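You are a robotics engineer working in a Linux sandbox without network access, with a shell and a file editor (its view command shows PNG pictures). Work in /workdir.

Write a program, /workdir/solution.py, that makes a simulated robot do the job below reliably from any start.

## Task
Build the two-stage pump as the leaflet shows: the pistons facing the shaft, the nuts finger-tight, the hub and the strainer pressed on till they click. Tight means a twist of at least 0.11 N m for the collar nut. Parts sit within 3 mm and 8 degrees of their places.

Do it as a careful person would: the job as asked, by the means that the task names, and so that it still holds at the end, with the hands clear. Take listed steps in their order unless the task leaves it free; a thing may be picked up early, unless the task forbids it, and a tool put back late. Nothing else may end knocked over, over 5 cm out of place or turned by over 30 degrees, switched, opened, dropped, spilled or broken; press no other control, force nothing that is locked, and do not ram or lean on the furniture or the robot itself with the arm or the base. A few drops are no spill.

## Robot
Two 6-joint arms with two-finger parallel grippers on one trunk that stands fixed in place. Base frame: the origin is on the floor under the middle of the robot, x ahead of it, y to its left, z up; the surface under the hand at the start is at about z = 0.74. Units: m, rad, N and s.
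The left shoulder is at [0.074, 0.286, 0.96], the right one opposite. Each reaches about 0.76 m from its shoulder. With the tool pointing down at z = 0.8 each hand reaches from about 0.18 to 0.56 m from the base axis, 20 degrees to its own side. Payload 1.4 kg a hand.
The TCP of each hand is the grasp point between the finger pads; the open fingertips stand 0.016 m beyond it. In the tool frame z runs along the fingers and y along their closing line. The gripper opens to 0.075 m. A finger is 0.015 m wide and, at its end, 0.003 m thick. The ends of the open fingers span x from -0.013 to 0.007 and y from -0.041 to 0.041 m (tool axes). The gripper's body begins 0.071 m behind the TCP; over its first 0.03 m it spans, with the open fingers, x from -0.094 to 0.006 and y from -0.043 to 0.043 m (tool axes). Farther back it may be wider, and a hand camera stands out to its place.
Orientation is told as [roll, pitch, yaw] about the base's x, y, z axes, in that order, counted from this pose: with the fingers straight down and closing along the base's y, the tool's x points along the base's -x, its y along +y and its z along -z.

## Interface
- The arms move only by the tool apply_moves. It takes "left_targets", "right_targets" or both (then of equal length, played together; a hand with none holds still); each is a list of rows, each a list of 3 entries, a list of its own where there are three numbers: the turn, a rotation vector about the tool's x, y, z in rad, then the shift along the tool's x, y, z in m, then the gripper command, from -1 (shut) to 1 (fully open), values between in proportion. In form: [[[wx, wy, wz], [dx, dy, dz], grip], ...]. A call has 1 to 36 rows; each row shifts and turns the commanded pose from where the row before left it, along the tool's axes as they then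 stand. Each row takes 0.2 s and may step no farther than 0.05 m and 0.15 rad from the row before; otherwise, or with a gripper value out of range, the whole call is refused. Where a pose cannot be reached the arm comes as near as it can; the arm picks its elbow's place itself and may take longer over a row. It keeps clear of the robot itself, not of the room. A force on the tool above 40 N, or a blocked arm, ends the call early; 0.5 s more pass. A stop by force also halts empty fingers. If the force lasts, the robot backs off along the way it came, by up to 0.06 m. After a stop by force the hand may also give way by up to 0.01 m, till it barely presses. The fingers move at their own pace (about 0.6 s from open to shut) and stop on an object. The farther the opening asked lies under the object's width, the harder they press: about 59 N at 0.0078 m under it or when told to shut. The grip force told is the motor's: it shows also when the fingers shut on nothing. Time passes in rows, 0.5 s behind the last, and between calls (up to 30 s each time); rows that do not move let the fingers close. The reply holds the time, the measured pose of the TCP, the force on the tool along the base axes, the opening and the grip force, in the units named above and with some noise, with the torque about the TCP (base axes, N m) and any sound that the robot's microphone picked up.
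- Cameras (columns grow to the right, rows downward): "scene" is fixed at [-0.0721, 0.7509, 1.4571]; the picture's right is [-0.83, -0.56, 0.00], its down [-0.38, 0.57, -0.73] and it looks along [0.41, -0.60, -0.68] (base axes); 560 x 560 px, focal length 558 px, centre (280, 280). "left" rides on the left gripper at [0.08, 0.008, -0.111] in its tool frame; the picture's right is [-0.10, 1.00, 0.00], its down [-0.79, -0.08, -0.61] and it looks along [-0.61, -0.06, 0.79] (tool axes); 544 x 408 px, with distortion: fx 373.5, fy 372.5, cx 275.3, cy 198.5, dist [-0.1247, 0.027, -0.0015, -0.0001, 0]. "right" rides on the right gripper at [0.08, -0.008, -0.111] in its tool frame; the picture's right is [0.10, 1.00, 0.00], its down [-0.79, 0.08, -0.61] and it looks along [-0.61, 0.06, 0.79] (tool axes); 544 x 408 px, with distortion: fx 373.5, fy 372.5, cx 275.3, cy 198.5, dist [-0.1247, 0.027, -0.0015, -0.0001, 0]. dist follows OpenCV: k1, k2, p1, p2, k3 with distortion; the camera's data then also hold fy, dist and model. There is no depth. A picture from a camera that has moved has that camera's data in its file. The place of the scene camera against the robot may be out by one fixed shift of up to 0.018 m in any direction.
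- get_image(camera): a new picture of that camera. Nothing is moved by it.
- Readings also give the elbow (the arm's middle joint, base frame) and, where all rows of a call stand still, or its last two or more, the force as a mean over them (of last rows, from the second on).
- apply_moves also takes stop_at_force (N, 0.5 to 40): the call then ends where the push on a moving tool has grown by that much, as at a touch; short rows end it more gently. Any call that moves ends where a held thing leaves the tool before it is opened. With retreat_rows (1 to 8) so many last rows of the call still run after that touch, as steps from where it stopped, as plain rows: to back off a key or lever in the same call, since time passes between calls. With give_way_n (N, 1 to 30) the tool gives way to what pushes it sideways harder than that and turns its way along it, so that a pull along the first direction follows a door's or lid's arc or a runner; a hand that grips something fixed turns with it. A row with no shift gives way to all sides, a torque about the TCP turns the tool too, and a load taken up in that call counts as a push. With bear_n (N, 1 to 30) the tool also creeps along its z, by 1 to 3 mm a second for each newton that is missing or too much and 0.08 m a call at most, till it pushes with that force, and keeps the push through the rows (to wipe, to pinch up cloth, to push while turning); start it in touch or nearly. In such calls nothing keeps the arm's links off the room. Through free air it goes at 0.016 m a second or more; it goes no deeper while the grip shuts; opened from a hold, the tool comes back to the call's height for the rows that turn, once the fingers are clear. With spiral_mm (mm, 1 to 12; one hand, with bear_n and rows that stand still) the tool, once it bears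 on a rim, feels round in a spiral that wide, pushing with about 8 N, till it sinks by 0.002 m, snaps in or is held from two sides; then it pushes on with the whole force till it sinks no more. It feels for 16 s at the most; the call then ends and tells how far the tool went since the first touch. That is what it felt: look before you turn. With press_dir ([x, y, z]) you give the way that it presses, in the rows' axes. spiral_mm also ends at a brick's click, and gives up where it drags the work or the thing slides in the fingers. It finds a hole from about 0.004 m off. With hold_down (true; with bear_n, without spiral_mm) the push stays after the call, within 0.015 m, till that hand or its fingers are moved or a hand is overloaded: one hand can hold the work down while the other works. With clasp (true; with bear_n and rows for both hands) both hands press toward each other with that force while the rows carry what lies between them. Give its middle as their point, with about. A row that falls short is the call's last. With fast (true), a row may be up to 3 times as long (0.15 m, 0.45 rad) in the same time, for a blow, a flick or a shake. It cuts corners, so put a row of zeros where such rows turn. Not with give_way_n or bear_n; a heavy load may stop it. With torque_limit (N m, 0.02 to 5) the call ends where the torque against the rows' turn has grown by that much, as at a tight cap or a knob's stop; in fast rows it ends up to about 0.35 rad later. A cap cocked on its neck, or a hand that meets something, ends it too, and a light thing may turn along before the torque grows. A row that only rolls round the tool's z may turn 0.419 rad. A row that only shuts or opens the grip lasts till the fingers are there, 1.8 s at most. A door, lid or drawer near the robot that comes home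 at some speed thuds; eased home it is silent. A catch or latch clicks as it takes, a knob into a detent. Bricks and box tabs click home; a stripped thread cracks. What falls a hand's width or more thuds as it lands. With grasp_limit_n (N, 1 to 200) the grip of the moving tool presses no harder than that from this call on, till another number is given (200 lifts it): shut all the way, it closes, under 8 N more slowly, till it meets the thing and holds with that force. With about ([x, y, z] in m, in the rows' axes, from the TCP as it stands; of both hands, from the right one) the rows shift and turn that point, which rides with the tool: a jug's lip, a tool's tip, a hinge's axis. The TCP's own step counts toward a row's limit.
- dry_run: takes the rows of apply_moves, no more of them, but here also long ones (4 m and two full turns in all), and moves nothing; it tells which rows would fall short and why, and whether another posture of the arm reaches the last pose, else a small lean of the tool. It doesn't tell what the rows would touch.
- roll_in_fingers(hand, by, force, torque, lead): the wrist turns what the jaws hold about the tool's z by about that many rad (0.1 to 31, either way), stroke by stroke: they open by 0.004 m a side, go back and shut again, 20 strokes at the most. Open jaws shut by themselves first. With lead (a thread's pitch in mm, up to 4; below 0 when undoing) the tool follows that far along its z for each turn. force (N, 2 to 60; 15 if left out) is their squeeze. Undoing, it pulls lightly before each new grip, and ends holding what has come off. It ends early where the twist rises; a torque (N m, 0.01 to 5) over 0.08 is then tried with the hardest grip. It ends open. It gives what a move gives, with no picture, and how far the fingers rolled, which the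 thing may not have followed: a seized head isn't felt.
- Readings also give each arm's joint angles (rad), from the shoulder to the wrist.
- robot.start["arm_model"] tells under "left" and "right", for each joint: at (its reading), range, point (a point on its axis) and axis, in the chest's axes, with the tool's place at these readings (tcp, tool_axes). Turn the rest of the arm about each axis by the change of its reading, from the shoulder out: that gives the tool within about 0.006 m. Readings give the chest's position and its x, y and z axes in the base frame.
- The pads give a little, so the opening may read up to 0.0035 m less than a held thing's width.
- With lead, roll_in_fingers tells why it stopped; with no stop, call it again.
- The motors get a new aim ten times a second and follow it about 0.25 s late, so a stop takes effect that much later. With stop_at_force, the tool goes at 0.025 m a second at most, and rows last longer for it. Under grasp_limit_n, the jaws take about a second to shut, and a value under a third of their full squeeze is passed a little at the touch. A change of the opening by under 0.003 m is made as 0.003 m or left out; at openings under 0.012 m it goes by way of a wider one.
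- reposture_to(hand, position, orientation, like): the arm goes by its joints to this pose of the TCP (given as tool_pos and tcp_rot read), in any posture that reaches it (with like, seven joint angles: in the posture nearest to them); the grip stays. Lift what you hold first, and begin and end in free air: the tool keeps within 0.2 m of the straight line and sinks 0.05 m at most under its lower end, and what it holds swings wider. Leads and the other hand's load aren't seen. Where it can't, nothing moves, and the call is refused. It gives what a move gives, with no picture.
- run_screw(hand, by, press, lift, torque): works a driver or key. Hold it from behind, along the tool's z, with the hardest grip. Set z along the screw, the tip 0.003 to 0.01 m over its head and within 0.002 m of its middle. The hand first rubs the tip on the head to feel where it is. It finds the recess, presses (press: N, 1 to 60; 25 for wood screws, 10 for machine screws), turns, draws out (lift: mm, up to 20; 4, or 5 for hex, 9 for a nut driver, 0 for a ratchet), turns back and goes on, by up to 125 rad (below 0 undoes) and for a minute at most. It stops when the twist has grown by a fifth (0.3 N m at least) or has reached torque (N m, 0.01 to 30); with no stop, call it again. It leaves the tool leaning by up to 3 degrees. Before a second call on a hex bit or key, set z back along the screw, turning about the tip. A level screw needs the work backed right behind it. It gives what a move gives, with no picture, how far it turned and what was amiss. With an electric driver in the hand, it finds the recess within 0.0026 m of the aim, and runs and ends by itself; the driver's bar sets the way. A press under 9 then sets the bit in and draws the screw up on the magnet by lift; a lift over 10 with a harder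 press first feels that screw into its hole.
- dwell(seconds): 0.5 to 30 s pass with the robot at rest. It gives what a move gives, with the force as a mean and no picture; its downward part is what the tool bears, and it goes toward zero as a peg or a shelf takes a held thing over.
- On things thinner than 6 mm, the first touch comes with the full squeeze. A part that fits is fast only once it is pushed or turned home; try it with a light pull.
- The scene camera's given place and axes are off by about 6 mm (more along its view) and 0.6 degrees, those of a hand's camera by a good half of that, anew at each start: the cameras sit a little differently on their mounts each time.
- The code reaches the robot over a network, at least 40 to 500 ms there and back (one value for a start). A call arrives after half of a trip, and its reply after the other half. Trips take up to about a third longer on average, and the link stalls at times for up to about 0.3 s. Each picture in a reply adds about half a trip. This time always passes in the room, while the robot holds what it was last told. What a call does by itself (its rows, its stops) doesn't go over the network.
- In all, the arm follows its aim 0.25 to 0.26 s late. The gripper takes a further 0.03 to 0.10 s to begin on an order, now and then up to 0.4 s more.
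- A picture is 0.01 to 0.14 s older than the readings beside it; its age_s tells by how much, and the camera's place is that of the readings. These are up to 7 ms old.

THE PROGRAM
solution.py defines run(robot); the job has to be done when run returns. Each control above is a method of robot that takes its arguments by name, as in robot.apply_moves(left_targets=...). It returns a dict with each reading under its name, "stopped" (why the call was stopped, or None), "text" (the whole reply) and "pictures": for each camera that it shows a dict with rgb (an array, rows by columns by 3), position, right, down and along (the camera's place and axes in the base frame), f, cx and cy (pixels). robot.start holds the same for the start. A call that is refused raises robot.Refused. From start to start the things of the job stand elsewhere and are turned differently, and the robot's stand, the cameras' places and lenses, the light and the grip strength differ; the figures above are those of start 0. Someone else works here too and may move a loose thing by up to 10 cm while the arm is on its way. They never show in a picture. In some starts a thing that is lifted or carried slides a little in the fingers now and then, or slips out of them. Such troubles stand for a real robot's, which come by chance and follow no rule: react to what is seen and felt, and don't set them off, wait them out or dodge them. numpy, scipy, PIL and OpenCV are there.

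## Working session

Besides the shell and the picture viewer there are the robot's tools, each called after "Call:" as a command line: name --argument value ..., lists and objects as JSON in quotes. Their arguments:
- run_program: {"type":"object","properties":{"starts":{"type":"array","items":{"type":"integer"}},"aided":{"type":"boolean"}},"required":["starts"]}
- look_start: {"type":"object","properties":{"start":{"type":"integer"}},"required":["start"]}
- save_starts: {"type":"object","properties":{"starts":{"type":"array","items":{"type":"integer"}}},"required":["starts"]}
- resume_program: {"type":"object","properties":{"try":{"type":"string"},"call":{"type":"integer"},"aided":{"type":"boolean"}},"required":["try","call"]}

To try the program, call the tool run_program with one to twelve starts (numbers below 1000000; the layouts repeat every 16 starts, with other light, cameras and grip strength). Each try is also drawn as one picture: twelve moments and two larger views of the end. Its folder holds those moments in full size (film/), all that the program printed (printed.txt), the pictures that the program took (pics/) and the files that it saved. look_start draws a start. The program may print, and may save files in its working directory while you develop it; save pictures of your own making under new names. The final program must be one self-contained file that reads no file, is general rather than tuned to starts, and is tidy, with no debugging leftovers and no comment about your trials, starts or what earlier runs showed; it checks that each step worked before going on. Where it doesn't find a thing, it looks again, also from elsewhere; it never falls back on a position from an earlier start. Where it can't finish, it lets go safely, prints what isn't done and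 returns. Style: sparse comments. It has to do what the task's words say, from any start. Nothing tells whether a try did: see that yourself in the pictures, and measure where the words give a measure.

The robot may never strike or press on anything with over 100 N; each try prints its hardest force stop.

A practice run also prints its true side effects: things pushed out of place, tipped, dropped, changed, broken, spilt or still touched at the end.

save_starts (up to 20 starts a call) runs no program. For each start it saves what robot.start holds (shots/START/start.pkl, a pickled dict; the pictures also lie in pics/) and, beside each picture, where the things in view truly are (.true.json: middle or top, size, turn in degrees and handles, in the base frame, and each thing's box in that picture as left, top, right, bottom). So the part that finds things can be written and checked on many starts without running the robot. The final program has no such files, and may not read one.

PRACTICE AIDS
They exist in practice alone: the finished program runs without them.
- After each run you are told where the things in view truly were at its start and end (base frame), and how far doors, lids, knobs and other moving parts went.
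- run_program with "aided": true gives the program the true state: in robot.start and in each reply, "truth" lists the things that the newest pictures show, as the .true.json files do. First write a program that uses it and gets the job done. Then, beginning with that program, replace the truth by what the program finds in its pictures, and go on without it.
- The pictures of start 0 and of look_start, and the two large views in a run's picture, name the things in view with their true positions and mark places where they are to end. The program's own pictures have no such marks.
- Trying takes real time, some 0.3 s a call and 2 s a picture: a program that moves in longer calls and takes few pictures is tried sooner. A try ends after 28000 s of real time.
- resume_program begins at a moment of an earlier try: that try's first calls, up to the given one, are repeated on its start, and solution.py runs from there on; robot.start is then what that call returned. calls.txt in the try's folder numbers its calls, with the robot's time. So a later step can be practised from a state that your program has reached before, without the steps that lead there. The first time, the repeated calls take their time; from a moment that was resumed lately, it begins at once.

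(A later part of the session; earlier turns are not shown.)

Call:
run_program --starts '[91,92,93,94,95,96,97,98,99,100,101,102]'

```text
start 91: the program ran to its end; ended at 1682 s after 878 calls; force stops 0; side effects: none; picture: runs/050_start91/film.png
truly, at the start (base frame, m): drive shaft middle [0.446, -0.183, 0.753], turned 176.0 degrees; idler gear middle [0.295, -0.152, 0.761], turned -137.0 degrees; port plate middle [0.27, 0.396, 0.749], turned 84.0 degrees; eccentric bearing middle [0.524, -0.015, 0.747], turned -92.0 degrees; piston element middle [0.297, 0.05, 0.753], turned -142.0 degrees; piston element middle [0.299, -0.432, 0.753], turned 24.0 degrees; piston element middle [0.481, -0.372, 0.753], turned 36.0 degrees; bearing carrier middle [0.424, 0.43, 0.749], turned -124.0 degrees; shaft bearing middle [0.53, -0.186, 0.745], turned -10.0 degrees; bronze spacer middle [0.271, -0.015, 0.745], turned -78.0 degrees; drive spider middle [0.198, -0.274, 0.745], turned 15.0 degrees; collar nut middle [0.259, -0.221, 0.748], turned -166.0 degrees; collar nut middle [0.455, -0.28, 0.748], turned 173.0 degrees; collar nut middle [0.61, -0.231, 0.748], turned 69.0 degrees; coupling hub middle [0.394, -0.292, 0.752], turned 76.0 degrees; suction strainer middle [0.214, 0.078, 0.766], turned 4.0 degrees
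truly, at the end (base frame, m): drive shaft middle [0.4, 0.0, 0.811], turned 131.0 degrees; port plate middle [0.4, 0.0, 0.793], turned -90.0 degrees; piston element middle [0.363, -0.021, 0.805], turned -150.0 degrees; piston element middle [0.4, 0.042, 0.805], turned 91.0 degrees; piston element middle [0.436, -0.021, 0.805], turned -30.0 degrees; bearing carrier middle [0.41, -0.006, 0.828], turned 150.0 degrees; shaft bearing middle [0.4, 0.0, 0.832], turned 23.0 degrees; bronze spacer middle [0.4, 0.0, 0.842], turned -31.0 degrees; drive spider middle [0.4, 0.0, 0.868], turned 114.0 degrees; collar nut middle [0.359, -0.024, 0.834], turned 103.0 degrees; collar nut middle [0.441, -0.024, 0.834], turned 53.0 degrees; collar nut middle [0.4, 0.047, 0.834], turned -108.0 degrees; coupling hub middle [0.4, 0.0, 0.861], turned 114.0 degrees; suction strainer middle [0.312, 0.0, 0.799], turned 128.0 degrees; gear board middle [0.39, 0.19, 0.75], turned -90.0 degrees
Trying again: the drive shaft has slipped out.
The pump is built.

start 92: the program ran to its end; ended at 1327 s after 809 calls; force stops 0; side effects: none; picture: runs/050_start92/film.png
truly, at the start (base frame, m): drive shaft middle [0.486, 0.17, 0.771], turned -178.0 degrees; idler gear middle [0.654, -0.015, 0.761], turned -80.0 degrees; port plate middle [0.348, 0.415, 0.749], turned -23.0 degrees; eccentric bearing middle [0.394, -0.054, 0.747], turned 55.0 degrees; piston element middle [0.287, -0.397, 0.753], turned 85.0 degrees; piston element middle [0.302, -0.274, 0.753], turned -80.0 degrees; piston element middle [0.512, -0.24, 0.753], turned -139.0 degrees; bearing carrier middle [0.53, 0.399, 0.749], turned -177.0 degrees; shaft bearing middle [0.579, -0.204, 0.745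], turned -141.0 degrees; bronze spacer middle [0.517, -0.302, 0.745], turned -131.0 degrees; drive spider middle [0.617, -0.351, 0.745], turned 123.0 degrees; collar nut middle [0.285, -0.057, 0.748], turned 138.0 degrees; collar nut middle [0.363, -0.283, 0.748], turned 98.0 degrees; collar nut middle [0.318, -0.135, 0.748], turned 137.0 degrees; coupling hub middle [0.458, -0.443, 0.752], turned 50.0 degrees; gear board middle [0.49, 0.19, 0.75], turned -90.0 degrees
truly, at the end (base frame, m): port plate middle [0.5, 0.0, 0.793], turned -91.0 degrees; piston element middle [0.5, 0.042, 0.805], turned 89.0 degrees; piston element middle [0.536, -0.021, 0.805], turned -28.0 degrees; piston element middle [0.463, -0.021, 0.805], turned -151.0 degrees; bearing carrier middle [0.511, -0.006, 0.828], turned 150.0 degrees; shaft bearing middle [0.5, 0.0, 0.832], turned -100.0 degrees; bronze spacer middle [0.5, 0.0, 0.842], turned -101.0 degrees; drive spider middle [0.5, 0.0, 0.868], turned 175.0 degrees; collar nut middle [0.5, 0.047, 0.834], turned 84.0 degrees; collar nut middle [0.541, -0.024, 0.834], turned 21.0 degrees; collar nut middle [0.459, -0.024, 0.834], turned -3.0 degrees; coupling hub middle [0.5, 0.0, 0.861], turned 116.0 degrees; suction strainer middle [0.412, 0.0, 0.799], turned -47.0 degrees
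The pump is built.

start 93: the program ran to its end; ended at 1132 s after 730 calls; force stops 0; side effects: none; picture: runs/050_start93/film.png
truly, at the start (base frame, m): drive shaft middle [0.267, 0.073, 0.79], turned 112.0 degrees; idler gear middle [0.528, 0.068, 0.771], turned 133.0 degrees; port plate middle [0.306, 0.505, 0.749], turned -30.0 degrees; eccentric bearing middle [0.4, -0.282, 0.747], turned 95.0 degrees; piston element middle [0.346, -0.103, 0.753], turned 3.0 degrees; piston element middle [0.243, -0.084, 0.753], turned -86.0 degrees; piston element middle [0.306, -0.342, 0.753], turned 159.0 degrees; bearing carrier middle [0.566, 0.382, 0.749], turned -139.0 degrees; shaft bearing middle [0.427, -0.174, 0.745], turned 92.0 degrees; bronze spacer middle [0.665, -0.138, 0.745], turned 12.0 degrees; drive spider middle [0.354, -0.218, 0.745], turned -168.0 degrees; collar nut middle [0.326, -0.024, 0.748], turned -146.0 degrees; collar nut middle [0.29, -0.069, 0.748], turned -178.0 degrees; collar nut middle [0.479, -0.219, 0.748], turned -15.0 degrees; coupling hub middle [0.51, -0.142, 0.752], turned 56.0 degrees; suction strainer middle [0.452, -0.059, 0.766], turned -60.0 degrees
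truly, at the end (base frame, m): drive shaft middle [0.45, 0.05, 0.811], turned 138.0 degrees; port plate middle [0.45, 0.05, 0.793], turned -90.0 degrees; eccentric bearing middle [0.449, 0.051, 0.809], turned 113.0 degrees; piston element middle [0.45, 0.092, 0.805], turned 90.0 degrees; piston element middle [0.414, 0.029, 0.805], turned -150.0 degrees; bearing carrier middle [0.46, 0.044, 0.828], turned 150.0 degrees; shaft bearing middle [0.45, 0.05, 0.832], turned 112.0 degrees; drive spider middle [0.45, 0.05, 0.868], turned -158.0 degrees; collar nut middle [0.491, 0.026, 0.834], turned 133.0 degrees; collar nut middle [0.45, 0.097, 0.834], turned 54.0 degrees; collar nut middle [0.409, 0.026, 0.834], turned -108.0 degrees; coupling hub middle [0.45, 0.05, 0.861], turned 84.0 degrees; suction strainer middle [0.362, 0.05, 0.799], turned 19.0 degrees; gear board middle [0.44, 0.24, 0.75], turned -90.0 degrees
The pump is built.

start 94: the program ran to its end; ended at 1118 s after 692 calls; force stops 0; side effects: none; picture: runs/050_start94/film.png
truly, at the start (base frame, m): drive shaft middle [0.227, 0.158, 0.79], turned 148.0 degrees; idler gear middle [0.548, 0.054, 0.761], turned 108.0 degrees; port plate middle [0.286, 0.496, 0.749], turned 122.0 degrees; eccentric bearing middle [0.397, -0.045, 0.747], turned 6.0 degrees; piston element middle [0.461, -0.041, 0.753], turned -49.0 degrees; piston element middle [0.32, -0.213, 0.753], turned -37.0 degrees; piston element middle [0.549, -0.282, 0.753], turned -162.0 degrees; bearing carrier middle [0.502, 0.439, 0.749], turned -40.0 degrees; shaft bearing middle [0.545, 0.093, 0.745], turned 174.0 degrees; bronze spacer middle [0.284, -0.121, 0.745], turned -106.0 degrees; drive spider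 middle [0.538, -0.023, 0.745], turned -85.0 degrees; collar nut middle [0.352, -0.262, 0.748], turned -139.0 degrees; collar nut middle [0.359, -0.11, 0.748], turned -127.0 degrees; collar nut middle [0.55, -0.142, 0.748], turned 19.0 degrees; coupling hub middle [0.55, 0.253, 0.752], turned -149.0 degrees; suction strainer middle [0.218, 0.028, 0.766], turned -68.0 degrees
truly, at the end (base frame, m): port plate middle [0.401, 0.099, 0.793], turned -90.0 degrees; piston element middle [0.437, 0.079, 0.805], turned -31.0 degrees; piston element middle [0.4, 0.141, 0.805], turned 91.0 degrees; piston element middle [0.364, 0.078, 0.805], turned -150.0 degrees; bearing carrier middle [0.4, 0.111, 0.828], turned -90.0 degrees; shaft bearing middle [0.401, 0.1, 0.832], turned 175.0 degrees; drive spider middle [0.4, 0.1, 0.868], turned -117.0 degrees; collar nut middle [0.359, 0.076, 0.834], turned 174.0 degrees; collar nut middle [0.441, 0.076, 0.834], turned -51.0 degrees; collar nut middle [0.4, 0.147, 0.834], turned -83.0 degrees; coupling hub middle [0.4, 0.1, 0.861], turned -177.0 degrees; gear board middle [0.39, 0.29, 0.75], turned -90.0 degrees
The pump is built.

start 95: the program ran to its end; ended at 1288 s after 745 calls; force stops 0; side effects: none; picture: runs/050_start95/film.png
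truly, at the start (base frame, m): drive shaft middle [0.422, -0.229, 0.753], turned -22.0 degrees; idler gear middle [0.634, 0.028, 0.761], turned -23.0 degrees; port plate middle [0.331, 0.332, 0.749], turned 59.0 degrees; eccentric bearing middle [0.387, -0.48, 0.747], turned -78.0 degrees; piston element middle [0.391, -0.324, 0.753], turned 169.0 degrees; piston element middle [0.505, -0.296, 0.753], turned 113.0 degrees; piston element middle [0.44, -0.377, 0.753], turned 146.0 degrees; bearing carrier middle [0.498, 0.296, 0.749], turned 123.0 degrees; shaft bearing middle [0.587, -0.173, 0.745], turned 146.0 degrees; bronze spacer middle [0.612, -0.299, 0.745], turned -60.0 degrees; drive spider middle [0.337, -0.156, 0.745], turned 94.0 degrees; collar nut middle [0.285, -0.086, 0.748], turned 145.0 degrees; collar nut middle [0.303, -0.29, 0.748], turned -83.0 degrees; collar nut middle [0.548, -0.081, 0.748], turned -25.0 degrees; coupling hub middle [0.484, -0.209, 0.752], turned -34.0 degrees; suction strainer middle [0.388, 0.008, 0.776], turned 109.0 degrees
truly, at the end (base frame, m): drive shaft middle [0.45, -0.05, 0.811], turned 138.0 degrees; port plate middle [0.45, -0.05, 0.793], turned -90.0 degrees; eccentric bearing middle [0.449, -0.049, 0.809], turned -31.0 degrees; piston element middle [0.413, -0.071, 0.805], turned -151.0 degrees; piston element middle [0.486, -0.07, 0.805], turned -30.0 degrees; piston element middle [0.45, -0.008, 0.805], turned 91.0 degrees; bearing carrier middle [0.44, -0.056, 0.828], turned 30.0 degrees; shaft bearing middle [0.45, -0.05, 0.832], turned 162.0 degrees; bronze spacer middle [0.45, -0.05, 0.842], turned -60.0 degrees; drive spider middle [0.449, -0.05, 0.868], turned 108.0 degrees; collar nut middle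 [0.491, -0.074, 0.834], turned -3.0 degrees; collar nut middle [0.45, -0.003, 0.834], turned -124.0 degrees; coupling hub middle [0.45, -0.05, 0.861], turned -13.0 degrees
The pump is built.

start 96: the program ran to its end; ended at 1408 s after 788 calls; force stops 0; side effects: none; picture: runs/050_start96/film.png
truly, at the start (base frame, m): drive shaft middle [0.294, 0.129, 0.79], turned 65.0 degrees; idler gear middle [0.321, 0.374, 0.761], turned 130.0 degrees; port plate middle [0.28, 0.492, 0.749], turned -88.0 degrees; eccentric bearing middle [0.313, -0.054, 0.747], turned 33.0 degrees; piston element middle [0.382, 0.215, 0.753], turned 21.0 degrees; piston element middle [0.342, -0.166, 0.753], turned -36.0 degrees; piston element middle [0.601, -0.124, 0.753], turned 172.0 degrees; bearing carrier middle [0.457, 0.439, 0.749], turned 111.0 degrees; shaft bearing middle [0.471, -0.149, 0.745], turned -145.0 degrees; bronze spacer middle [0.408, -0.377, 0.745], turned 14.0 degrees; drive spider middle [0.625, 0.061, 0.745], turned 163.0 degrees; collar nut middle [0.482, -0.05, 0.748], turned 54.0 degrees; collar nut middle [0.408, -0.242, 0.748], turned 174.0 degrees; collar nut middle [0.653, -0.078, 0.748], turned 11.0 degrees; coupling hub middle [0.276, 0.036, 0.752], turned 98.0 degrees; suction strainer middle [0.254, 0.24, 0.766], turned -84.0 degrees
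truly, at the end (base frame, m): port plate middle [0.45, 0.101, 0.793], turned -90.0 degrees; piston element middle [0.414, 0.08, 0.805], turned -149.0 degrees; bearing carrier middle [0.44, 0.094, 0.828], turned 30.0 degrees; shaft bearing middle [0.45, 0.1, 0.832], turned -123.0 degrees; drive spider middle [0.45, 0.1, 0.868], turned -177.0 degrees; collar nut middle [0.491, 0.076, 0.834], turned -64.0 degrees; collar nut middle [0.409, 0.076, 0.834], turned 104.0 degrees; collar nut middle [0.45, 0.147, 0.834], turned -109.0 degrees; coupling hub middle [0.45, 0.1, 0.861], turned 122.0 degrees; suction strainer middle [0.362, 0.1, 0.799], turned 174.0 degrees; gear board middle [0.44, 0.29, 0.75], turned -90.0 degrees
The pump is built.

start 97: the program ran to its end; ended at 1248 s after 311 calls; force stops 0; side effects: none; picture: runs/050_start97/film.png
truly, at the start (base frame, m): drive shaft middle [0.481, 0.058, 0.8], turned 165.0 degrees; idler gear middle [0.359, 0.12, 0.771], turned -23.0 degrees; port plate middle [0.251, 0.393, 0.749], turned 65.0 degrees; eccentric bearing middle [0.513, -0.123, 0.747], turned -61.0 degrees; piston element middle [0.211, 0.192, 0.753], turned 47.0 degrees; piston element middle [0.436, -0.154, 0.753], turned 28.0 degrees; piston element middle [0.397, -0.313, 0.753], turned -128.0 degrees; bearing carrier middle [0.48, 0.397, 0.749], turned 33.0 degrees; shaft bearing middle [0.238, -0.216, 0.745], turned -124.0 degrees; bronze spacer middle [0.341, -0.243, 0.745], turned -125.0 degrees; drive spider middle [0.532, -0.228, 0.745], turned -144.0 degrees; collar nut middle [0.466, -0.296, 0.748], turned -27.0 degrees; collar nut middle [0.258, 0.124, 0.748], turned -143.0 degrees; collar nut middle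 [0.387, -0.091, 0.748], turned 0.0 degrees; coupling hub middle [0.546, 0.01, 0.752], turned 136.0 degrees; suction strainer middle [0.559, 0.173, 0.766], turned -85.0 degrees
truly, at the end (base frame, m): drive shaft middle [0.481, 0.058, 0.8], turned 165.0 degrees; idler gear middle [0.4, 0.02, 0.781], turned -48.0 degrees; port plate middle [0.251, 0.393, 0.749], turned 65.0 degrees; eccentric bearing middle [0.513, -0.123, 0.747], turned -61.0 degrees; piston element middle [0.211, 0.192, 0.753], turned 47.0 degrees; piston element middle [0.436, -0.154, 0.753], turned 28.0 degrees; piston element middle [0.397, -0.313, 0.753], turned -128.0 degrees; bearing carrier middle [0.48, 0.397, 0.749], turned 33.0 degrees; shaft bearing middle [0.238, -0.216, 0.745], turned -124.0 degrees; bronze spacer middle [0.341, -0.243, 0.745], turned -125.0 degrees; drive spider middle [0.532, -0.228, 0.745], turned -144.0 degrees; collar nut middle [0.466, -0.296, 0.748], turned -27.0 degrees; collar nut middle [0.387, -0.091, 0.748], turned 0.0 degrees; coupling hub middle [0.567, 0.066, 0.752], turned 135.0 degrees; suction strainer middle [0.559, 0.173, 0.766], turned -85.0 degrees; gear board middle [0.39, 0.24, 0.75], turned -90.0 degrees
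Trying again: the fingers miss the drive shaft.
Trying again: the fingers miss the drive shaft.
Trying again: the fingers miss the drive shaft.
Trying again: no way is found to take the drive shaft.
Trying again: the fingers miss the drive shaft.
Trying again: no way is found to take the drive shaft.
Trying again: no way is found to take the drive shaft.
Trying again: no way is found to take the drive shaft.
Stopped: no way is found to take the drive shaft. Not done: drive shaft, port plate, eccentric bearing, piston element, piston element, piston element, bearing carrier, collar nut, collar nut, collar nut, shaft bearing, bronze spacer, coupling hub, suction strainer, drive spider.

start 98: the program ran to its end; ended at 1208 s after 709 calls; force stops 0; side effects: none; picture: runs/050_start98/film.png
truly, at the start (base frame, m): drive shaft middle [0.605, 0.165, 0.79], turned 75.0 degrees; idler gear middle [0.276, -0.01, 0.761], turned 53.0 degrees; port plate middle [0.354, 0.367, 0.749], turned -74.0 degrees; eccentric bearing middle [0.384, -0.078, 0.747], turned 81.0 degrees; piston element middle [0.28, 0.193, 0.753], turned -62.0 degrees; piston element middle [0.418, -0.39, 0.753], turned -43.0 degrees; piston element middle [0.353, -0.173, 0.753], turned -76.0 degrees; bearing carrier middle [0.567, 0.422, 0.749], turned 84.0 degrees; shaft bearing middle [0.579, -0.057, 0.745], turned -5.0 degrees; bronze spacer middle [0.492, -0.139, 0.745], turned 177.0 degrees; drive spider middle [0.505, -0.227, 0.745], turned -55.0 degrees; collar nut middle [0.468, -0.343, 0.748], turned 170.0 degrees; collar nut middle [0.251, -0.275, 0.748], turned -115.0 degrees; collar nut middle [0.346, -0.021, 0.748], turned 88.0 degrees; coupling hub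 middle [0.353, -0.269, 0.752], turned -20.0 degrees; suction strainer middle [0.245, 0.302, 0.766], turned -105.0 degrees
truly, at the end (base frame, m): port plate middle [0.45, 0.05, 0.793], turned -89.0 degrees; piston element middle [0.486, 0.029, 0.805], turned -30.0 degrees; piston element middle [0.413, 0.029, 0.805], turned -150.0 degrees; bearing carrier middle [0.44, 0.044, 0.828], turned 30.0 degrees; shaft bearing middle [0.45, 0.05, 0.832], turned 80.0 degrees; drive spider middle [0.45, 0.049, 0.868], turned 6.0 degrees; collar nut middle [0.409, 0.026, 0.834], turned 51.0 degrees; collar nut middle [0.45, 0.097, 0.834], turned 88.0 degrees; collar nut middle [0.491, 0.026, 0.834], turned -35.0 degrees; coupling hub middle [0.45, 0.05, 0.861], turned 5.0 degrees; suction strainer middle [0.362, 0.05, 0.799], turned 151.0 degrees; gear board middle [0.44, 0.24, 0.75], turned -90.0 degrees
The pump is built.

start 99: the program ran to its end; ended at 1436 s after 799 calls; force stops 0; side effects: none; picture: runs/050_start99/film.png
truly, at the start (base frame, m): drive shaft middle [0.639, 0.323, 0.79], turned 78.0 degrees; idler gear middle [0.186, -0.061, 0.761], turned -23.0 degrees; port plate middle [0.373, 0.344, 0.749], turned -51.0 degrees; eccentric bearing middle [0.382, -0.162, 0.747], turned 130.0 degrees; piston element middle [0.37, -0.463, 0.753], turned -179.0 degrees; piston element middle [0.305, -0.138, 0.753], turned 104.0 degrees; piston element middle [0.2, 0.045, 0.753], turned 90.0 degrees; bearing carrier middle [0.22, 0.134, 0.749], turned 0.0 degrees; shaft bearing middle [0.374, 0.117, 0.745], turned -73.0 degrees; bronze spacer middle [0.46, -0.268, 0.745], turned -102.0 degrees; drive spider middle [0.465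, -0.364, 0.745], turned 89.0 degrees; collar nut middle [0.288, -0.217, 0.748], turned -60.0 degrees; collar nut middle [0.572, -0.147, 0.748], turned 90.0 degrees; collar nut middle [0.231, -0.129, 0.748], turned -88.0 degrees; coupling hub middle [0.522, -0.062, 0.752], turned 102.0 degrees; suction strainer middle [0.636, 0.2, 0.766], turned 101.0 degrees
truly, at the end (base frame, m): port plate middle [0.4, 0.0, 0.793], turned -90.0 degrees; piston element middle [0.363, -0.021, 0.805], turned -150.0 degrees; piston element middle [0.4, 0.042, 0.805], turned 90.0 degrees; bearing carrier middle [0.399, 0.012, 0.828], turned -90.0 degrees; shaft bearing middle [0.4, 0.0, 0.832], turned -18.0 degrees; drive spider middle [0.399, -0.001, 0.868], turned 173.0 degrees; collar nut middle [0.441, -0.024, 0.834], turned 116.0 degrees; collar nut middle [0.4, 0.047, 0.834], turned -34.0 degrees; collar nut middle [0.359, -0.024, 0.834], turned 132.0 degrees; coupling hub middle [0.4, 0.0, 0.861], turned 113.0 degrees; suction strainer middle [0.312, 0.0, 0.799], turned 79.0 degrees; gear board middle [0.39, 0.19, 0.75], turned -90.0 degrees
Trying again: the left arm can't reach there.
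Trying again: the right arm can't reach there.
Trying again: the right arm can't reach there.
The pump is built.

start 100: the program ran to its end; ended at 1264 s after 739 calls; force stops 0; side effects: none; picture: runs/050_start100/film.png
truly, at the start (base frame, m): drive shaft middle [0.263, 0.17, 0.79], turned -129.0 degrees; idler gear middle [0.542, 0.162, 0.761], turned -150.0 degrees; port plate middle [0.313, 0.368, 0.749], turned -11.0 degrees; eccentric bearing middle [0.6, 0.171, 0.747], turned 160.0 degrees; piston element middle [0.276, 0.097, 0.753], turned -139.0 degrees; piston element middle [0.469, -0.377, 0.753], turned -71.0 degrees; piston element middle [0.307, -0.133, 0.753], turned 56.0 degrees; bearing carrier middle [0.642, 0.323, 0.749], turned -14.0 degrees; shaft bearing middle [0.301, -0.006, 0.745], turned 162.0 degrees; bronze spacer middle [0.407, -0.068, 0.745], turned -94.0 degrees; drive spider middle [0.611, -0.329, 0.745], turned 125.0 degrees; collar nut middle [0.236, -0.232, 0.748], turned -69.0 degrees; collar nut middle [0.366, -0.264, 0.748], turned 158.0 degrees; collar nut middle [0.315, -0.195, 0.748], turned 119.0 degrees; coupling hub middle [0.493, -0.143, 0.752], turned -124.0 degrees; suction strainer middle [0.528, 0.004, 0.776], turned 23.0 degrees
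truly, at the end (base frame, m): idler gear middle [0.45, 0.02, 0.781], turned -126.0 degrees; port plate middle [0.45, 0.05, 0.793], turned -90.0 degrees; piston element middle [0.487, 0.029, 0.805], turned -30.0 degrees; piston element middle [0.451, 0.092, 0.805], turned 90.0 degrees; piston element middle [0.414, 0.028, 0.805], turned -150.0 degrees; bearing carrier middle [0.45, 0.061, 0.828], turned -90.0 degrees; shaft bearing middle [0.45, 0.05, 0.832], turned -173.0 degrees; drive spider middle [0.45, 0.049, 0.868], turned -170.0 degrees; collar nut middle [0.45, 0.097, 0.834], turned -113.0 degrees; collar nut middle [0.409, 0.026, 0.834], turned 71.0 degrees; collar nut middle [0.491, 0.026, 0.834], turned 67.0 degrees; coupling hub middle [0.45, 0.05, 0.861], turned -109.0 degrees; suction strainer middle [0.362, 0.05, 0.799], turned 168.0 degrees; gear board middle [0.44, 0.24, 0.75], turned -90.0 degrees
Trying again: the right arm can't reach there.
The pump is built.

start 101: the program ran to its end; ended at 1391 s after 755 calls; force stops 0; side effects: none; picture: runs/050_start101/film.png
truly, at the start (base frame, m): drive shaft middle [0.211, -0.064, 0.79], turned 111.0 degrees; idler gear middle [0.327, 0.089, 0.771], turned 32.0 degrees; port plate middle [0.264, 0.407, 0.749], turned 130.0 degrees; eccentric bearing middle [0.523, -0.124, 0.747], turned 135.0 degrees; piston element middle [0.225, 0.005, 0.753], turned -84.0 degrees; piston element middle [0.287, -0.311, 0.753], turned -3.0 degrees; piston element middle [0.215, -0.349, 0.753], turned 24.0 degrees; bearing carrier middle [0.536, 0.422, 0.749], turned 102.0 degrees; shaft bearing middle [0.557, -0.3, 0.745], turned -5.0 degrees; bronze spacer middle [0.524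, -0.245, 0.745], turned 22.0 degrees; drive spider middle [0.52, 0.092, 0.745], turned 134.0 degrees; collar nut middle [0.232, 0.093, 0.748], turned 111.0 degrees; collar nut middle [0.311, -0.208, 0.748], turned 109.0 degrees; collar nut middle [0.224, -0.244, 0.748], turned -165.0 degrees; coupling hub middle [0.247, -0.156, 0.752], turned 109.0 degrees; suction strainer middle [0.461, 0.274, 0.766], turned 13.0 degrees
truly, at the end (base frame, m): port plate middle [0.4, -0.001, 0.793], turned -90.0 degrees; piston element middle [0.364, -0.021, 0.805], turned -150.0 degrees; piston element middle [0.437, -0.021, 0.805], turned -30.0 degrees; piston element middle [0.4, 0.042, 0.805], turned 90.0 degrees; bearing carrier middle [0.39, -0.006, 0.828], turned 30.0 degrees; shaft bearing middle [0.4, 0.0, 0.832], turned 70.0 degrees; drive spider middle [0.4, 0.0, 0.868], turned 29.0 degrees; collar nut middle [0.359, -0.024, 0.834], turned -5.0 degrees; collar nut middle [0.441, -0.024, 0.834], turned 9.0 degrees; collar nut middle [0.4, 0.047, 0.834], turned 174.0 degrees; coupling hub middle [0.4, 0.0, 0.861], turned 89.0 degrees; suction strainer middle [0.312, 0.0, 0.799], turned -31.0 degrees; gear board middle [0.39, 0.19, 0.75], turned -90.0 degrees
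Trying again: the left arm can't reach there.
The pump is built.

start 102: the program ran to its end; ended at 1326 s after 798 calls; force stops 0; side effects: none; picture: runs/050_start102/film.png
truly, at the start (base frame, m): drive shaft middle [0.445, -0.104, 0.79], turned -171.0 degrees; idler gear middle [0.351, 0.124, 0.761], turned 144.0 degrees; eccentric bearing middle [0.381, -0.136, 0.747], turned -120.0 degrees; piston element middle [0.522, -0.378, 0.753], turned 106.0 degrees; piston element middle [0.392, -0.341, 0.753], turned -8.0 degrees; piston element middle [0.336, 0.057, 0.753], turned 95.0 degrees; bearing carrier middle [0.63, 0.375, 0.749], turned 121.0 degrees; shaft bearing middle [0.331, -0.347, 0.745], turned 127.0 degrees; bronze spacer middle [0.399, -0.211, 0.745], turned 86.0 degrees; drive spider middle [0.618, -0.056, 0.745], turned -152.0 degrees; collar nut middle [0.335, -0.025, 0.748], turned 128.0 degrees; collar nut middle [0.537, -0.206, 0.748], turned 30.0 degrees; collar nut middle [0.554, -0.098, 0.748], turned 122.0 degrees; coupling hub middle [0.291, -0.203, 0.752], turned -48.0 degrees; suction strainer middle [0.453, 0.171, 0.758], turned 53.0 degrees; gear board middle [0.49, 0.24, 0.75], turned -90.0 degrees
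truly, at the end (base frame, m): idler gear middle [0.5, 0.02, 0.781], turned 156.0 degrees; port plate middle [0.5, 0.05, 0.793], turned -91.0 degrees; piston element middle [0.5, 0.092, 0.805], turned 90.0 degrees; piston element middle [0.536, 0.029, 0.805], turned -31.0 degrees; piston element middle [0.463, 0.029, 0.805], turned -150.0 degrees; bearing carrier middle [0.489, 0.044, 0.828], turned 30.0 degrees; shaft bearing middle [0.5, 0.05, 0.832], turned -174.0 degrees; bronze spacer middle [0.5, 0.05, 0.842], turned 116.0 degrees; drive spider middle [0.5, 0.05, 0.868], turned -131.0 degrees; collar nut middle [0.541, 0.026, 0.834], turned 20.0 degrees; collar nut middle [0.5, 0.097, 0.834], turned -50.0 degrees; collar nut middle [0.459, 0.026, 0.834], turned 42.0 degrees; coupling hub middle [0.5, 0.05, 0.861], turned -11.0 degrees; suction strainer middle [0.412, 0.05, 0.799], turned 93.0 degrees; gear board middle [0.49, 0.24, 0.75], turned -90.0 degrees
Trying again: the fingers meet something by the suction strainer.
Trying again: the fingers meet something by the suction strainer.
Trying again: the fingers meet something by the suction strainer.
The pump is built.
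```

```bash
cd /workdir; sed -n '/STATE 1 /,$p' runs/050_start97/log.txt | cut -c1-190 | grep -v '  pump' | head -90; ls runs/050_start97/v | sed -n '30,75p' | tr '\n' ' '
```

```text
 165 STATE 1 real 623 s sim 486 rss 224 max 224
 165 drive shaft right 12.8 False tool [45.1 1.8] [0.678 -0.019 0.767] 15
 167   seen  [0.000 0.000 0.000 0.000 0.000 0.000]
 167   part 0.154 0.12 311 [4.3 4.8 2.9 -67.0 167.1 -1.5]
 167 SEARCH drive shaft [0.678 -0.019 0.767]
 167 views 5 0.117 0.0952
 176 drive shaft right 16.8 False tool [45.1 -2.9] [0.691 -0.007 0.782] 15
 179   seen  [0.000 0.000 0.000 0.000 0.000 0.000]
 179   part 0.187 0.107 312 [5.9 -4.1 1.0 -63.5 -11.0 -94.0]
 179 SEARCH drive shaft [0.691 -0.007 0.782]
 179 views 6 0.0222 0.0286
 179   draw in [-18.0 -8.6 0.0 0.0 0.0 0.0] [0.186 0.186 0.035] [0.435 0.338]
 186 drive shaft right 16.2 False tool [45.1 -2.8] [0.697 0.009 0.779] 15
 188   seen drive shaft [0.000 0.000 0.000 0.000 0.000 0.000]
 188   part 0.278 0.0503 290 [-0.3 -0.1 0.7 -5.3 25.8 -1.9]
 188 SEARCH drive shaft [0.697 0.009 0.779]
 188 views 7 0.0757 0.0857
 188   draw in [0.0 0.0 0.0 88.7 -179.3 -0.0] [0.026 0.026 -0.316] [0.494 0.457]
 202 drive shaft right 24.8 False tool [41.1 -5.0] [0.661 -0.071 0.780] 15
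 204   seen drive shaft [0.000 0.000 0.000 0.000 0.000 0.000]
 204   part 0.339 0.279 160 [-1.2 -0.5 0.7 -24.5 11.5 16.8]
 206   part 0.325 0.253 175 [0.1 0.1 -0.2 3.9 -5.4 -0.8]
 212   closed 0 15 0 [0.6 -0.1 0.0 -1.6 1.2 -1.6] [-0.500 0.300 0.400]
 214 views 2 0 0
 218 TROUBLE the fingers miss the drive shaft 
 218 drive shaft right 26.2 False tool [40.6 -9.6] [0.678 -0.068 0.781] 15
 220   seen drive shaft [0.000 0.000 0.000 0.000 0.000 0.000]
 220   part 0.36 0.321 153 [0.9 0.2 -0.5 3.4 -15.4 1.1]
 222   part 0.349 0.309 156 [0.6 0.2 -0.2 19.8 -14.4 16.1]
 231   closed 0 15 0 [-1.7 1.1 -0.4 -4.2 -0.9 -3.2] [2.8 0.8 0.0]
 233 views 2 0 0
 237 TROUBLE the fingers miss the drive shaft 
 237 drive shaft right 26.6 False tool [41.2 -1.4] [0.683 -0.073 0.783] 15
 239   seen  [0.000 0.000 0.000 0.000 0.000 0.000]
 239   part 0.317 0.29 171 [-0.1 0.0 0.0 6.3 2.2 5.3]
 241   part 0.312 0.282 166 [-0.2 -0.0 0.1 4.6 2.6 5.7]
 249   closed 0 15 0 [1.8 -1.4 -0.3 3.8 1.1 -0.5] [-3.4 -1.9 0.4]
 251 views 2 0 0
 251   draw in [0.0 0.0 0.0 69.2 -187.6 -0.0] [0.020 0.020 -1.000] [0.552 0.468]
 256 TROUBLE the fingers miss the drive shaft 
 256 views 2 0 0
 260 TROUBLE no way is found to take the drive shaft 
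 260 drive shaft right 28.4 False tool [41.1 -4.7] [0.685 -0.069 0.781] 15
 262   seen drive shaft [0.000 0.000 0.000 0.000 0.000 0.000]
 262 SEARCH drive shaft [0.685 -0.069 0.781]
 262 views 5 0.0892 0.0952
 262   draw in [0.0 0.0 0.0 68.6 -187.9 0.0] [0.008 0.008 -1.000] [0.531 0.474]
 273 views 6 0.0121 0.0104
 275 drive shaft right 27.3 False tool [45.0 -4.9] [0.695 -0.081 0.777] 15
 277   seen  [0.000 0.000 0.000 0.000 0.000 0.000]
 277   part 0.406 0.00731 99.5 [-2.9 -1.4 1.5 -12.9 -67.8 24.4]
 279   part 0.347 0.028 153 [0.2 -0.0 -1.9 8.9 -50.3 2.4]
 284   closed 0 15 0 [-0.1 -0.2 0.1 -1.2 1.9 -0.9] [-1.500 0.100 1.100]
 286 views 2 0.0104 0
 291 TROUBLE the fingers miss the drive shaft 
 291 drive shaft right 30 False tool [41.2 -3.1] [0.686 -0.071 0.782] 15
 293   seen suction strainer drive shaft [0.000 0.000 0.000 0.000 0.000 0.000]
 293 SEARCH drive shaft [0.686 -0.071 0.782]
 293 views 6 0.00616 0
 293   draw in [0.0 0.0 0.0 68.4 -188.0 -0.0] [0.003 0.003 -1.000] [0.538 0.464]
 296 views 2 0.00213 0
 300 TROUBLE no way is found to take the drive shaft 
 300 views 3 0.00131 0
 306 TROUBLE no way is found to take the drive shaft 
 306 views 2 0 0
 310 TROUBLE no way is found to take the drive shaft 
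0089_0030_stock.pkl 0092_0031_stock.pkl 0094_0032_stock.pkl 0096_0033_stock.pkl 0098_0034_stock.pkl 0100_0035_stock.pkl 0102_0036_pump.pkl 0102_0037_stock.pkl 0106_0038_stock.pkl 0108_0039_stock.pkl 0110_0040_stock.pkl 0112_0041_pump.pkl 0112_0042_stock.pkl 0114_0043_stock.pkl 0116_0044_stock.pkl 0118_0045_stock.pkl 0120_0046_stock.pkl 0122_0047_pump.pkl 0122_0048_stock.pkl 0125_0049_stock.pkl 0127_0050_stock.pkl 0129_0051_pump.pkl 0129_0052_stock.pkl 0131_0053_stock.pkl 0133_0054_stock.pkl 0135_0055_pump.pkl 0135_0056_stock.pkl 0137_0057_pump.pkl 0137_0058_stock.pkl 0140_0059_pump.pkl 0140_0060_stock.pkl 0142_0061_part.pkl 0150_0062_held.pkl 0152_0063_pump.pkl 0152_0064_held.pkl 0158_0065_pump.pkl 0158_0066_held.pkl 0165_0067_pump.pkl 0165_0068_fitted.pkl 0167_0069_stock.pkl 0167_0070_part.pkl 0169_0071_stock.pkl 0171_0072_stock.pkl 0173_0073_stock.pkl 0176_0074_stock.pkl 0179_0075_stock.pkl 
```

```bash
cd /workdir; for r in runs/*_start17 runs/*_start33 runs/*_start49 runs/*_start65 runs/*_start81; do echo $r; grep -A8 -m1 '^ *[0-9]* drive shaft' $r/log.txt | cut -c1-170; done; cat src/25_parts.py
```

```text
runs/034_start17
 108 drive shaft left 0.408 True tool [13.9 -0.0] [0.483 0.052 0.800] 15
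 111   pump 0.575 196 [1.6 -0.5 -0.3 3.5 4.9 2.1] [0.7 0.8 1.3 4.2 4.0 4.3]
 111   seen eccentric bearing suction strainer drive shaft drive spider piston element suction strainer suction strainer drive shaft [-0.2 0.5 0.0 -0.0 0.0 12.3]
 113   part 0.451 0.39 327 [-1.2 -1.1 2.6 0.0 0.0 -4.9]
 121   closed 14.1 15 0 [-0.2 -0.5 -1.2 1.7 -1.3 0.2] [2.2 -1.5 1.7]
 123   held 0.451 244 [0.634 0.018 0.660 1.164 -0.316 0.103] wide 0.453 [0.9 0.0 0.5 1.8 1.7 0.4]
 125   pump 0.608 379 [-0.2 -1.9 0.4 -0.1 -1.8 -1.0] [0.3 0.2 0.2 2.2 2.5 1.9]
 125   held 0.433 281 [-0.1 -0.1 0.1 1.1 -0.5 -2.8] wide 0.435 [-0.6 -0.1 0.5 1.9 -4.6 -2.6]
 125   fitted idler gear 0.525 142 [0.0 -0.1 0.0 6.9 -2.9 7.8] [0.3 -30.5 21.5 8.2 12.1 -1037.7]
runs/039_start33
 122 drive shaft left 0.41 True tool [13.9 0.0] [0.482 0.053 0.800] 15
 125   pump 0.541 250 [1.2 -1.3 0.2 -0.5 5.2 0.2] [0.5 0.8 0.9 3.9 3.9 4.1]
 125   seen piston element collar nut suction strainer suction strainer [0.000 0.000 0.000 0.000 0.000 0.000]
 125 SEARCH drive shaft [0.482 0.053 0.800]
 125 views 4 0.00612 0.0204
 127   pump 0.565 551 [-0.2 -1.6 0.9 3.4 -0.9 -2.0] [0.5 0.4 0.4 2.9 3.3 2.2]
 129   pump 0.601 612 [-0.0 -1.5 0.5 0.5 -1.1 -2.9] [0.4 0.4 0.4 2.9 2.7 1.9]
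 131   pump 0.556 570 [-1.7 -1.5 -0.0 1.1 0.2 -2.8] [0.5 0.4 0.5 2.6 3.6 2.1]
 134   pump 0.617 391 [1.0 0.0 -1.8 6.8 2.3 1.6] [0.7 0.5 0.8 3.5 4.1 3.1]
runs/042_start49
 137 drive shaft left 0.406 True tool [13.9 -0.0] [0.483 0.052 0.800] 15
 140   pump 0.646 230 [0.9 -0.3 -0.8 0.6 2.3 2.9] [0.5 0.8 1.0 4.0 3.9 4.1]
 140   seen piston element eccentric bearing collar nut suction strainer drive shaft suction strainer drive shaft suction strainer suction strainer drive shaft drive shaf
 142   part 0.452 0.404 347 [0.3 -0.7 3.5 0.0 0.0 0.2]
 151   closed 14.1 15 0 [-0.695 0.187 -0.552 -0.922 1.200 -0.214] [2.4 -1.9 0.0]
 153   held 0.493 268 [-0.3 -0.2 -0.1 -2.4 3.6 3.6] slid 0.493 wide 0.497 [-0.1 -0.2 -0.3 -3.3 5.6 2.2]
 155   pump 0.657 387 [-0.9 -1.1 0.3 -0.0 -3.8 0.7] [0.3 0.2 0.2 2.2 2.7 2.0]
 155   held 0.442 285 [-0.3 0.1 0.2 -0.2 -0.2 -2.7] slid 0.443 wide 0.449 [-1.2 0.1 1.0 -0.3 -8.0 -3.3]
 155   throw [-14.3 -16.3 -10.9 0.0 -15.3 -16.2 -10.1 -2.0 -8.1 -11.2]
runs/043_start65
runs/047_start81
 101 drive shaft left 0.409 True tool [13.9 -0.0] [0.483 0.051 0.800] 15
 104   pump 0.605 181 [1.2 -0.6 -0.1 2.0 4.7 2.6] [0.7 0.9 1.4 4.1 4.1 4.4]
 104   seen eccentric bearing suction strainer drive spider drive shaft piston element coupling hub drive shaft drive shaft drive shaft suction strainer [-0.8 0.7 0.0 -0.
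 106   part 0.447 0.376 335 [0.3 0.3 2.7 0.0 -0.0 0.9]
 112   closed 14.2 15 0 [-0.6 -0.2 -1.0 -1.8 -0.2 -0.8] [-1.7 1.3 0.9]
 114   held 0.482 263 [-0.4 -0.1 -0.1 -3.0 3.4 6.0] slid 0.482 wide 0.484 [-0.5 -0.0 -0.0 -4.5 2.8 5.3]
 116   pump 0.613 385 [-0.8 -1.2 0.4 -1.4 -2.5 -1.5] [0.3 0.2 0.2 2.2 2.5 2.0]
 116   held 0.433 281 [-0.1 -0.0 0.1 -1.0 0.2 -3.6] slid 0.433 wide 0.433 [-0.3 0.0 0.2 -1.5 -1.4 -4.9]
 116   throw [-8.8 -13.1 -8.1 0.0 -9.9 -10.3 -7.5 -2.8 -6.9 -8.6]
# ---------------------------------------------------------------- the parts and the hand (mm)

WARM, GREY = 8, 9
STUDS = [90 * DEG, 210 * DEG, 330 * DEG]
STUD_RING = 47


def rod(radius, z0, z1, chamfer, colour=None, **options):
    return [Prism(circle(radius), z0, z1 - chamfer, **options),
            Prism(circle(radius - chamfer), z1 - chamfer - 0.1, z1, colour, rims=(0, 1), sides=0)]


def gear():
    flank = [(10.5, 2.3), (15, 1.7), (17.6, 0.8)]
    tooth = [(radius, -width) for radius, width in flank] + flank[::-1]
    teeth = np.vstack([spun(tooth, k * math.pi / 5) for k in range(10)])
    return [Prism(circle(5.9), 0, 11, rims=(0.5, 0)), Prism(teeth, 9.7, 23.4, GREY, rims=(0.5, 1), sides=0.4)]


def ridge(angle, radii, levels):
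    """A radial jaw or leg; each level is its height and its half widths at the two radii."""
    points = [(radius, side * width, z) for z, *widths in levels for radius, width in zip(radii, widths)
              for side in (1, -1)]
    return Wedge(np.array(points) @ rot(Z * angle).T)


def housing():
    pieces = [Prism(box(-85, 85, -100, 100), 0, 10, GREY, rims=(0.4, 1)),
              Prism(box(-112, -80, -29.5, 29.5), 0, 10, GREY, rims=(0.4, 1)),
              Prism(around(circle(62), circle(19.2, (-87.6, 0))), 9, 45.8, GREY, rims=(0, 1)),
              hole(circle(7.2, (-88, 0)), 20, 45.8, rims=(0, 1))]
    for centre in ((0, 0), (0, -30)):
        pieces += [hole(circle(18.3, centre), 31.7, 45.8, rims=(0.5, 1)), hole(circle(6.4, centre), 15, 31.7, rims=(0, 1))]
    pieces += [Prism(circle(3.5, polar(STUD_RING, angle)), 30, 95.2) for angle in STUDS]
    for side in (1, -1):
        pieces += [Prism(circle(6.5, (74.1 * side, y)), 9, 12.6, rims=(0, 0.5), sides=0) for y in (89.1, -89.1)]
        pieces.append(Prism(box(-12.3, 12.3, *sorted([50 * side, 84 * side])), 9, 26.5, rims=(0, 1)))
    return pieces


def shaft():
    return gear() + [Prism(circle(11.3), 20, 41.6), Prism(circle(9.6, (1.5, 0)), 35, 55.3),
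                     Prism(circle(7.45), 50, 87.6, GREY)] + rod(6, 80, 100, 1.5, GREY)


def port_plate():
    pieces = [Prism(circle(58), 0, 7, GREY, rims=(0.5, 1)), Prism(circle(18.4), 7, 17.6, WARM),
              hole(circle(11.8), 0, 17.6, rims=(0.5, 1)), hole(circle(6.45, (0, -30)), 0, 7, rims=(0.5, 1))]
    for angle in STUDS:
        pieces += [hole(circle(4.45, polar(STUD_RING, angle)), 0, 7, rims=(0.5, 1)),
                   Prism(circle(1.7, polar(37, angle)), 7, 12.5, rims=(0.3, 0.3), sides=0.3)]
    return pieces


def plate_holes():
    return [Prism(circle(6.45, (0, -30)), 5, 7, rims=(0, 1), sides=0)] + [
        Prism(circle(4.45, polar(STUD_RING, angle)), 5, 7, rims=(0, 1), sides=0) for angle in STUDS]


def bearing(outer, seal, race, bore, height, colour):
    return [Prism(circle(outer), 0, height, GREY, rims=(0.5, 1)),
            Prism(circle(seal), height - 1, height, colour, rims=(0, 1), sides=0),
            Prism(circle(race), height - 1, height, rims=(0, 1), sides=0), hole(circle(bore), 0, height, rims=(0.3, 1))]


def piston():
    across = rot(Y * math.pi / 2)
    return [Prism(box(-15, 12, -12, 12), 0, 25.7, GREY),
            Prism(circle(6), -24.7, -14.5, pose=frame((0, 0, 17), across), rims=(1, 0.3)),
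            Prism(hexagon(12), 11.5, 14.4, pose=frame((0, 0, 14.4), across), rims=(0.6, 1)),
            hole(circle(4.4), 0, 25.7), hole(circle(2.4, (-10, 0)), 0, 25.7)]


def carrier():
    ends = [polar(STUD_RING, angle) for angle in STUDS]
    return [Prism(around(*[circle(12.6, end) for end in ends]), 0, 7.4, WARM, rims=(0.7, 1)),
            Prism(circle(21.4), 7.4, 19, WARM, rims=(0.5, 1)), hole(circle(17.85), 7.5, 19, rims=(0.4, 1)),
            hole(circle(10.5), 0, 7.5, rims=(1, 0.5))] + [hole(circle(4.45, end), 0, 7.4) for end in ends]


def nut():
    return [Prism(circle(9), 0, 1.6, WARM), Prism(hexagon(13.2, turn=30 * DEG), 1.6, 16, WARM, rims=(0.3, 1), sides=0.6),
            hole(circle(4.1), 0, 16)]


def hub():
    jaws = [ridge(k * 120 * DEG, (11, 19.7), [(12.5, 3.5, 6), (22.5, 3.5, 6), (25, 1.9, 3.4)]) for k in range(3)]
    return [Prism(circle(20), 0, 13, GREY, rims=(0.6, 1)), hole(circle(6.2), 0, 13)] + jaws


def spider():
    levels = [(0, 1, 2.1), (1.8, 1.9, 3.3), (9.2, 1.9, 3.3), (11, 1, 2.1)]
    return [Prism(circle(10.3), 0, 10.3, WARM, rims=(0.5, 1))] + [
        ridge((30 + k * 60) * DEG, (9.3, 20), levels) for k in range(6)]


def strainer():
    return [Prism(circle(7), 0, 15, GREY), Prism(circle(17.4), 13.2, 16.4, rims=(1, 0.2)), Prism(circle(17), 16, 50, GREY),
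            Prism(circle(18), 49.6, 51.3, rims=(0.2, 1)), Prism(circle(17.2), 51.2, 52.4, GREY, rims=(0, 1), sides=0)]


def gear_board():
    corners = [circle(8, (x, y)) for x in (-97, 97) for y in (-27, 27)]
    return [Prism(around(*corners), 0, 20, GREY, rims=(0.5, 1))] + [hole(circle(6.3, (x, 0)), 0, 20, rims=(0, 1))
                                                                    for x in (-70, 0, 70)]


def finger(side):
    """A finger, with y counted from its inner face."""
    def level(z, front, back, inner, outer, outer_back):
        return [(front, side * inner, z), (front, side * outer, z), (back, side * inner, z), (back, side * outer_back, z)]

    knee = level(-11.9, 6.1, -29, 0.8, 7.65, 3.8)
    return [Wedge(level(14.5, 6.2, -5.6, 0, 2.9, 2.9) + knee), Wedge(knee + level(-50, 7.4, -62.9, 4.05, 22, 7))]
```

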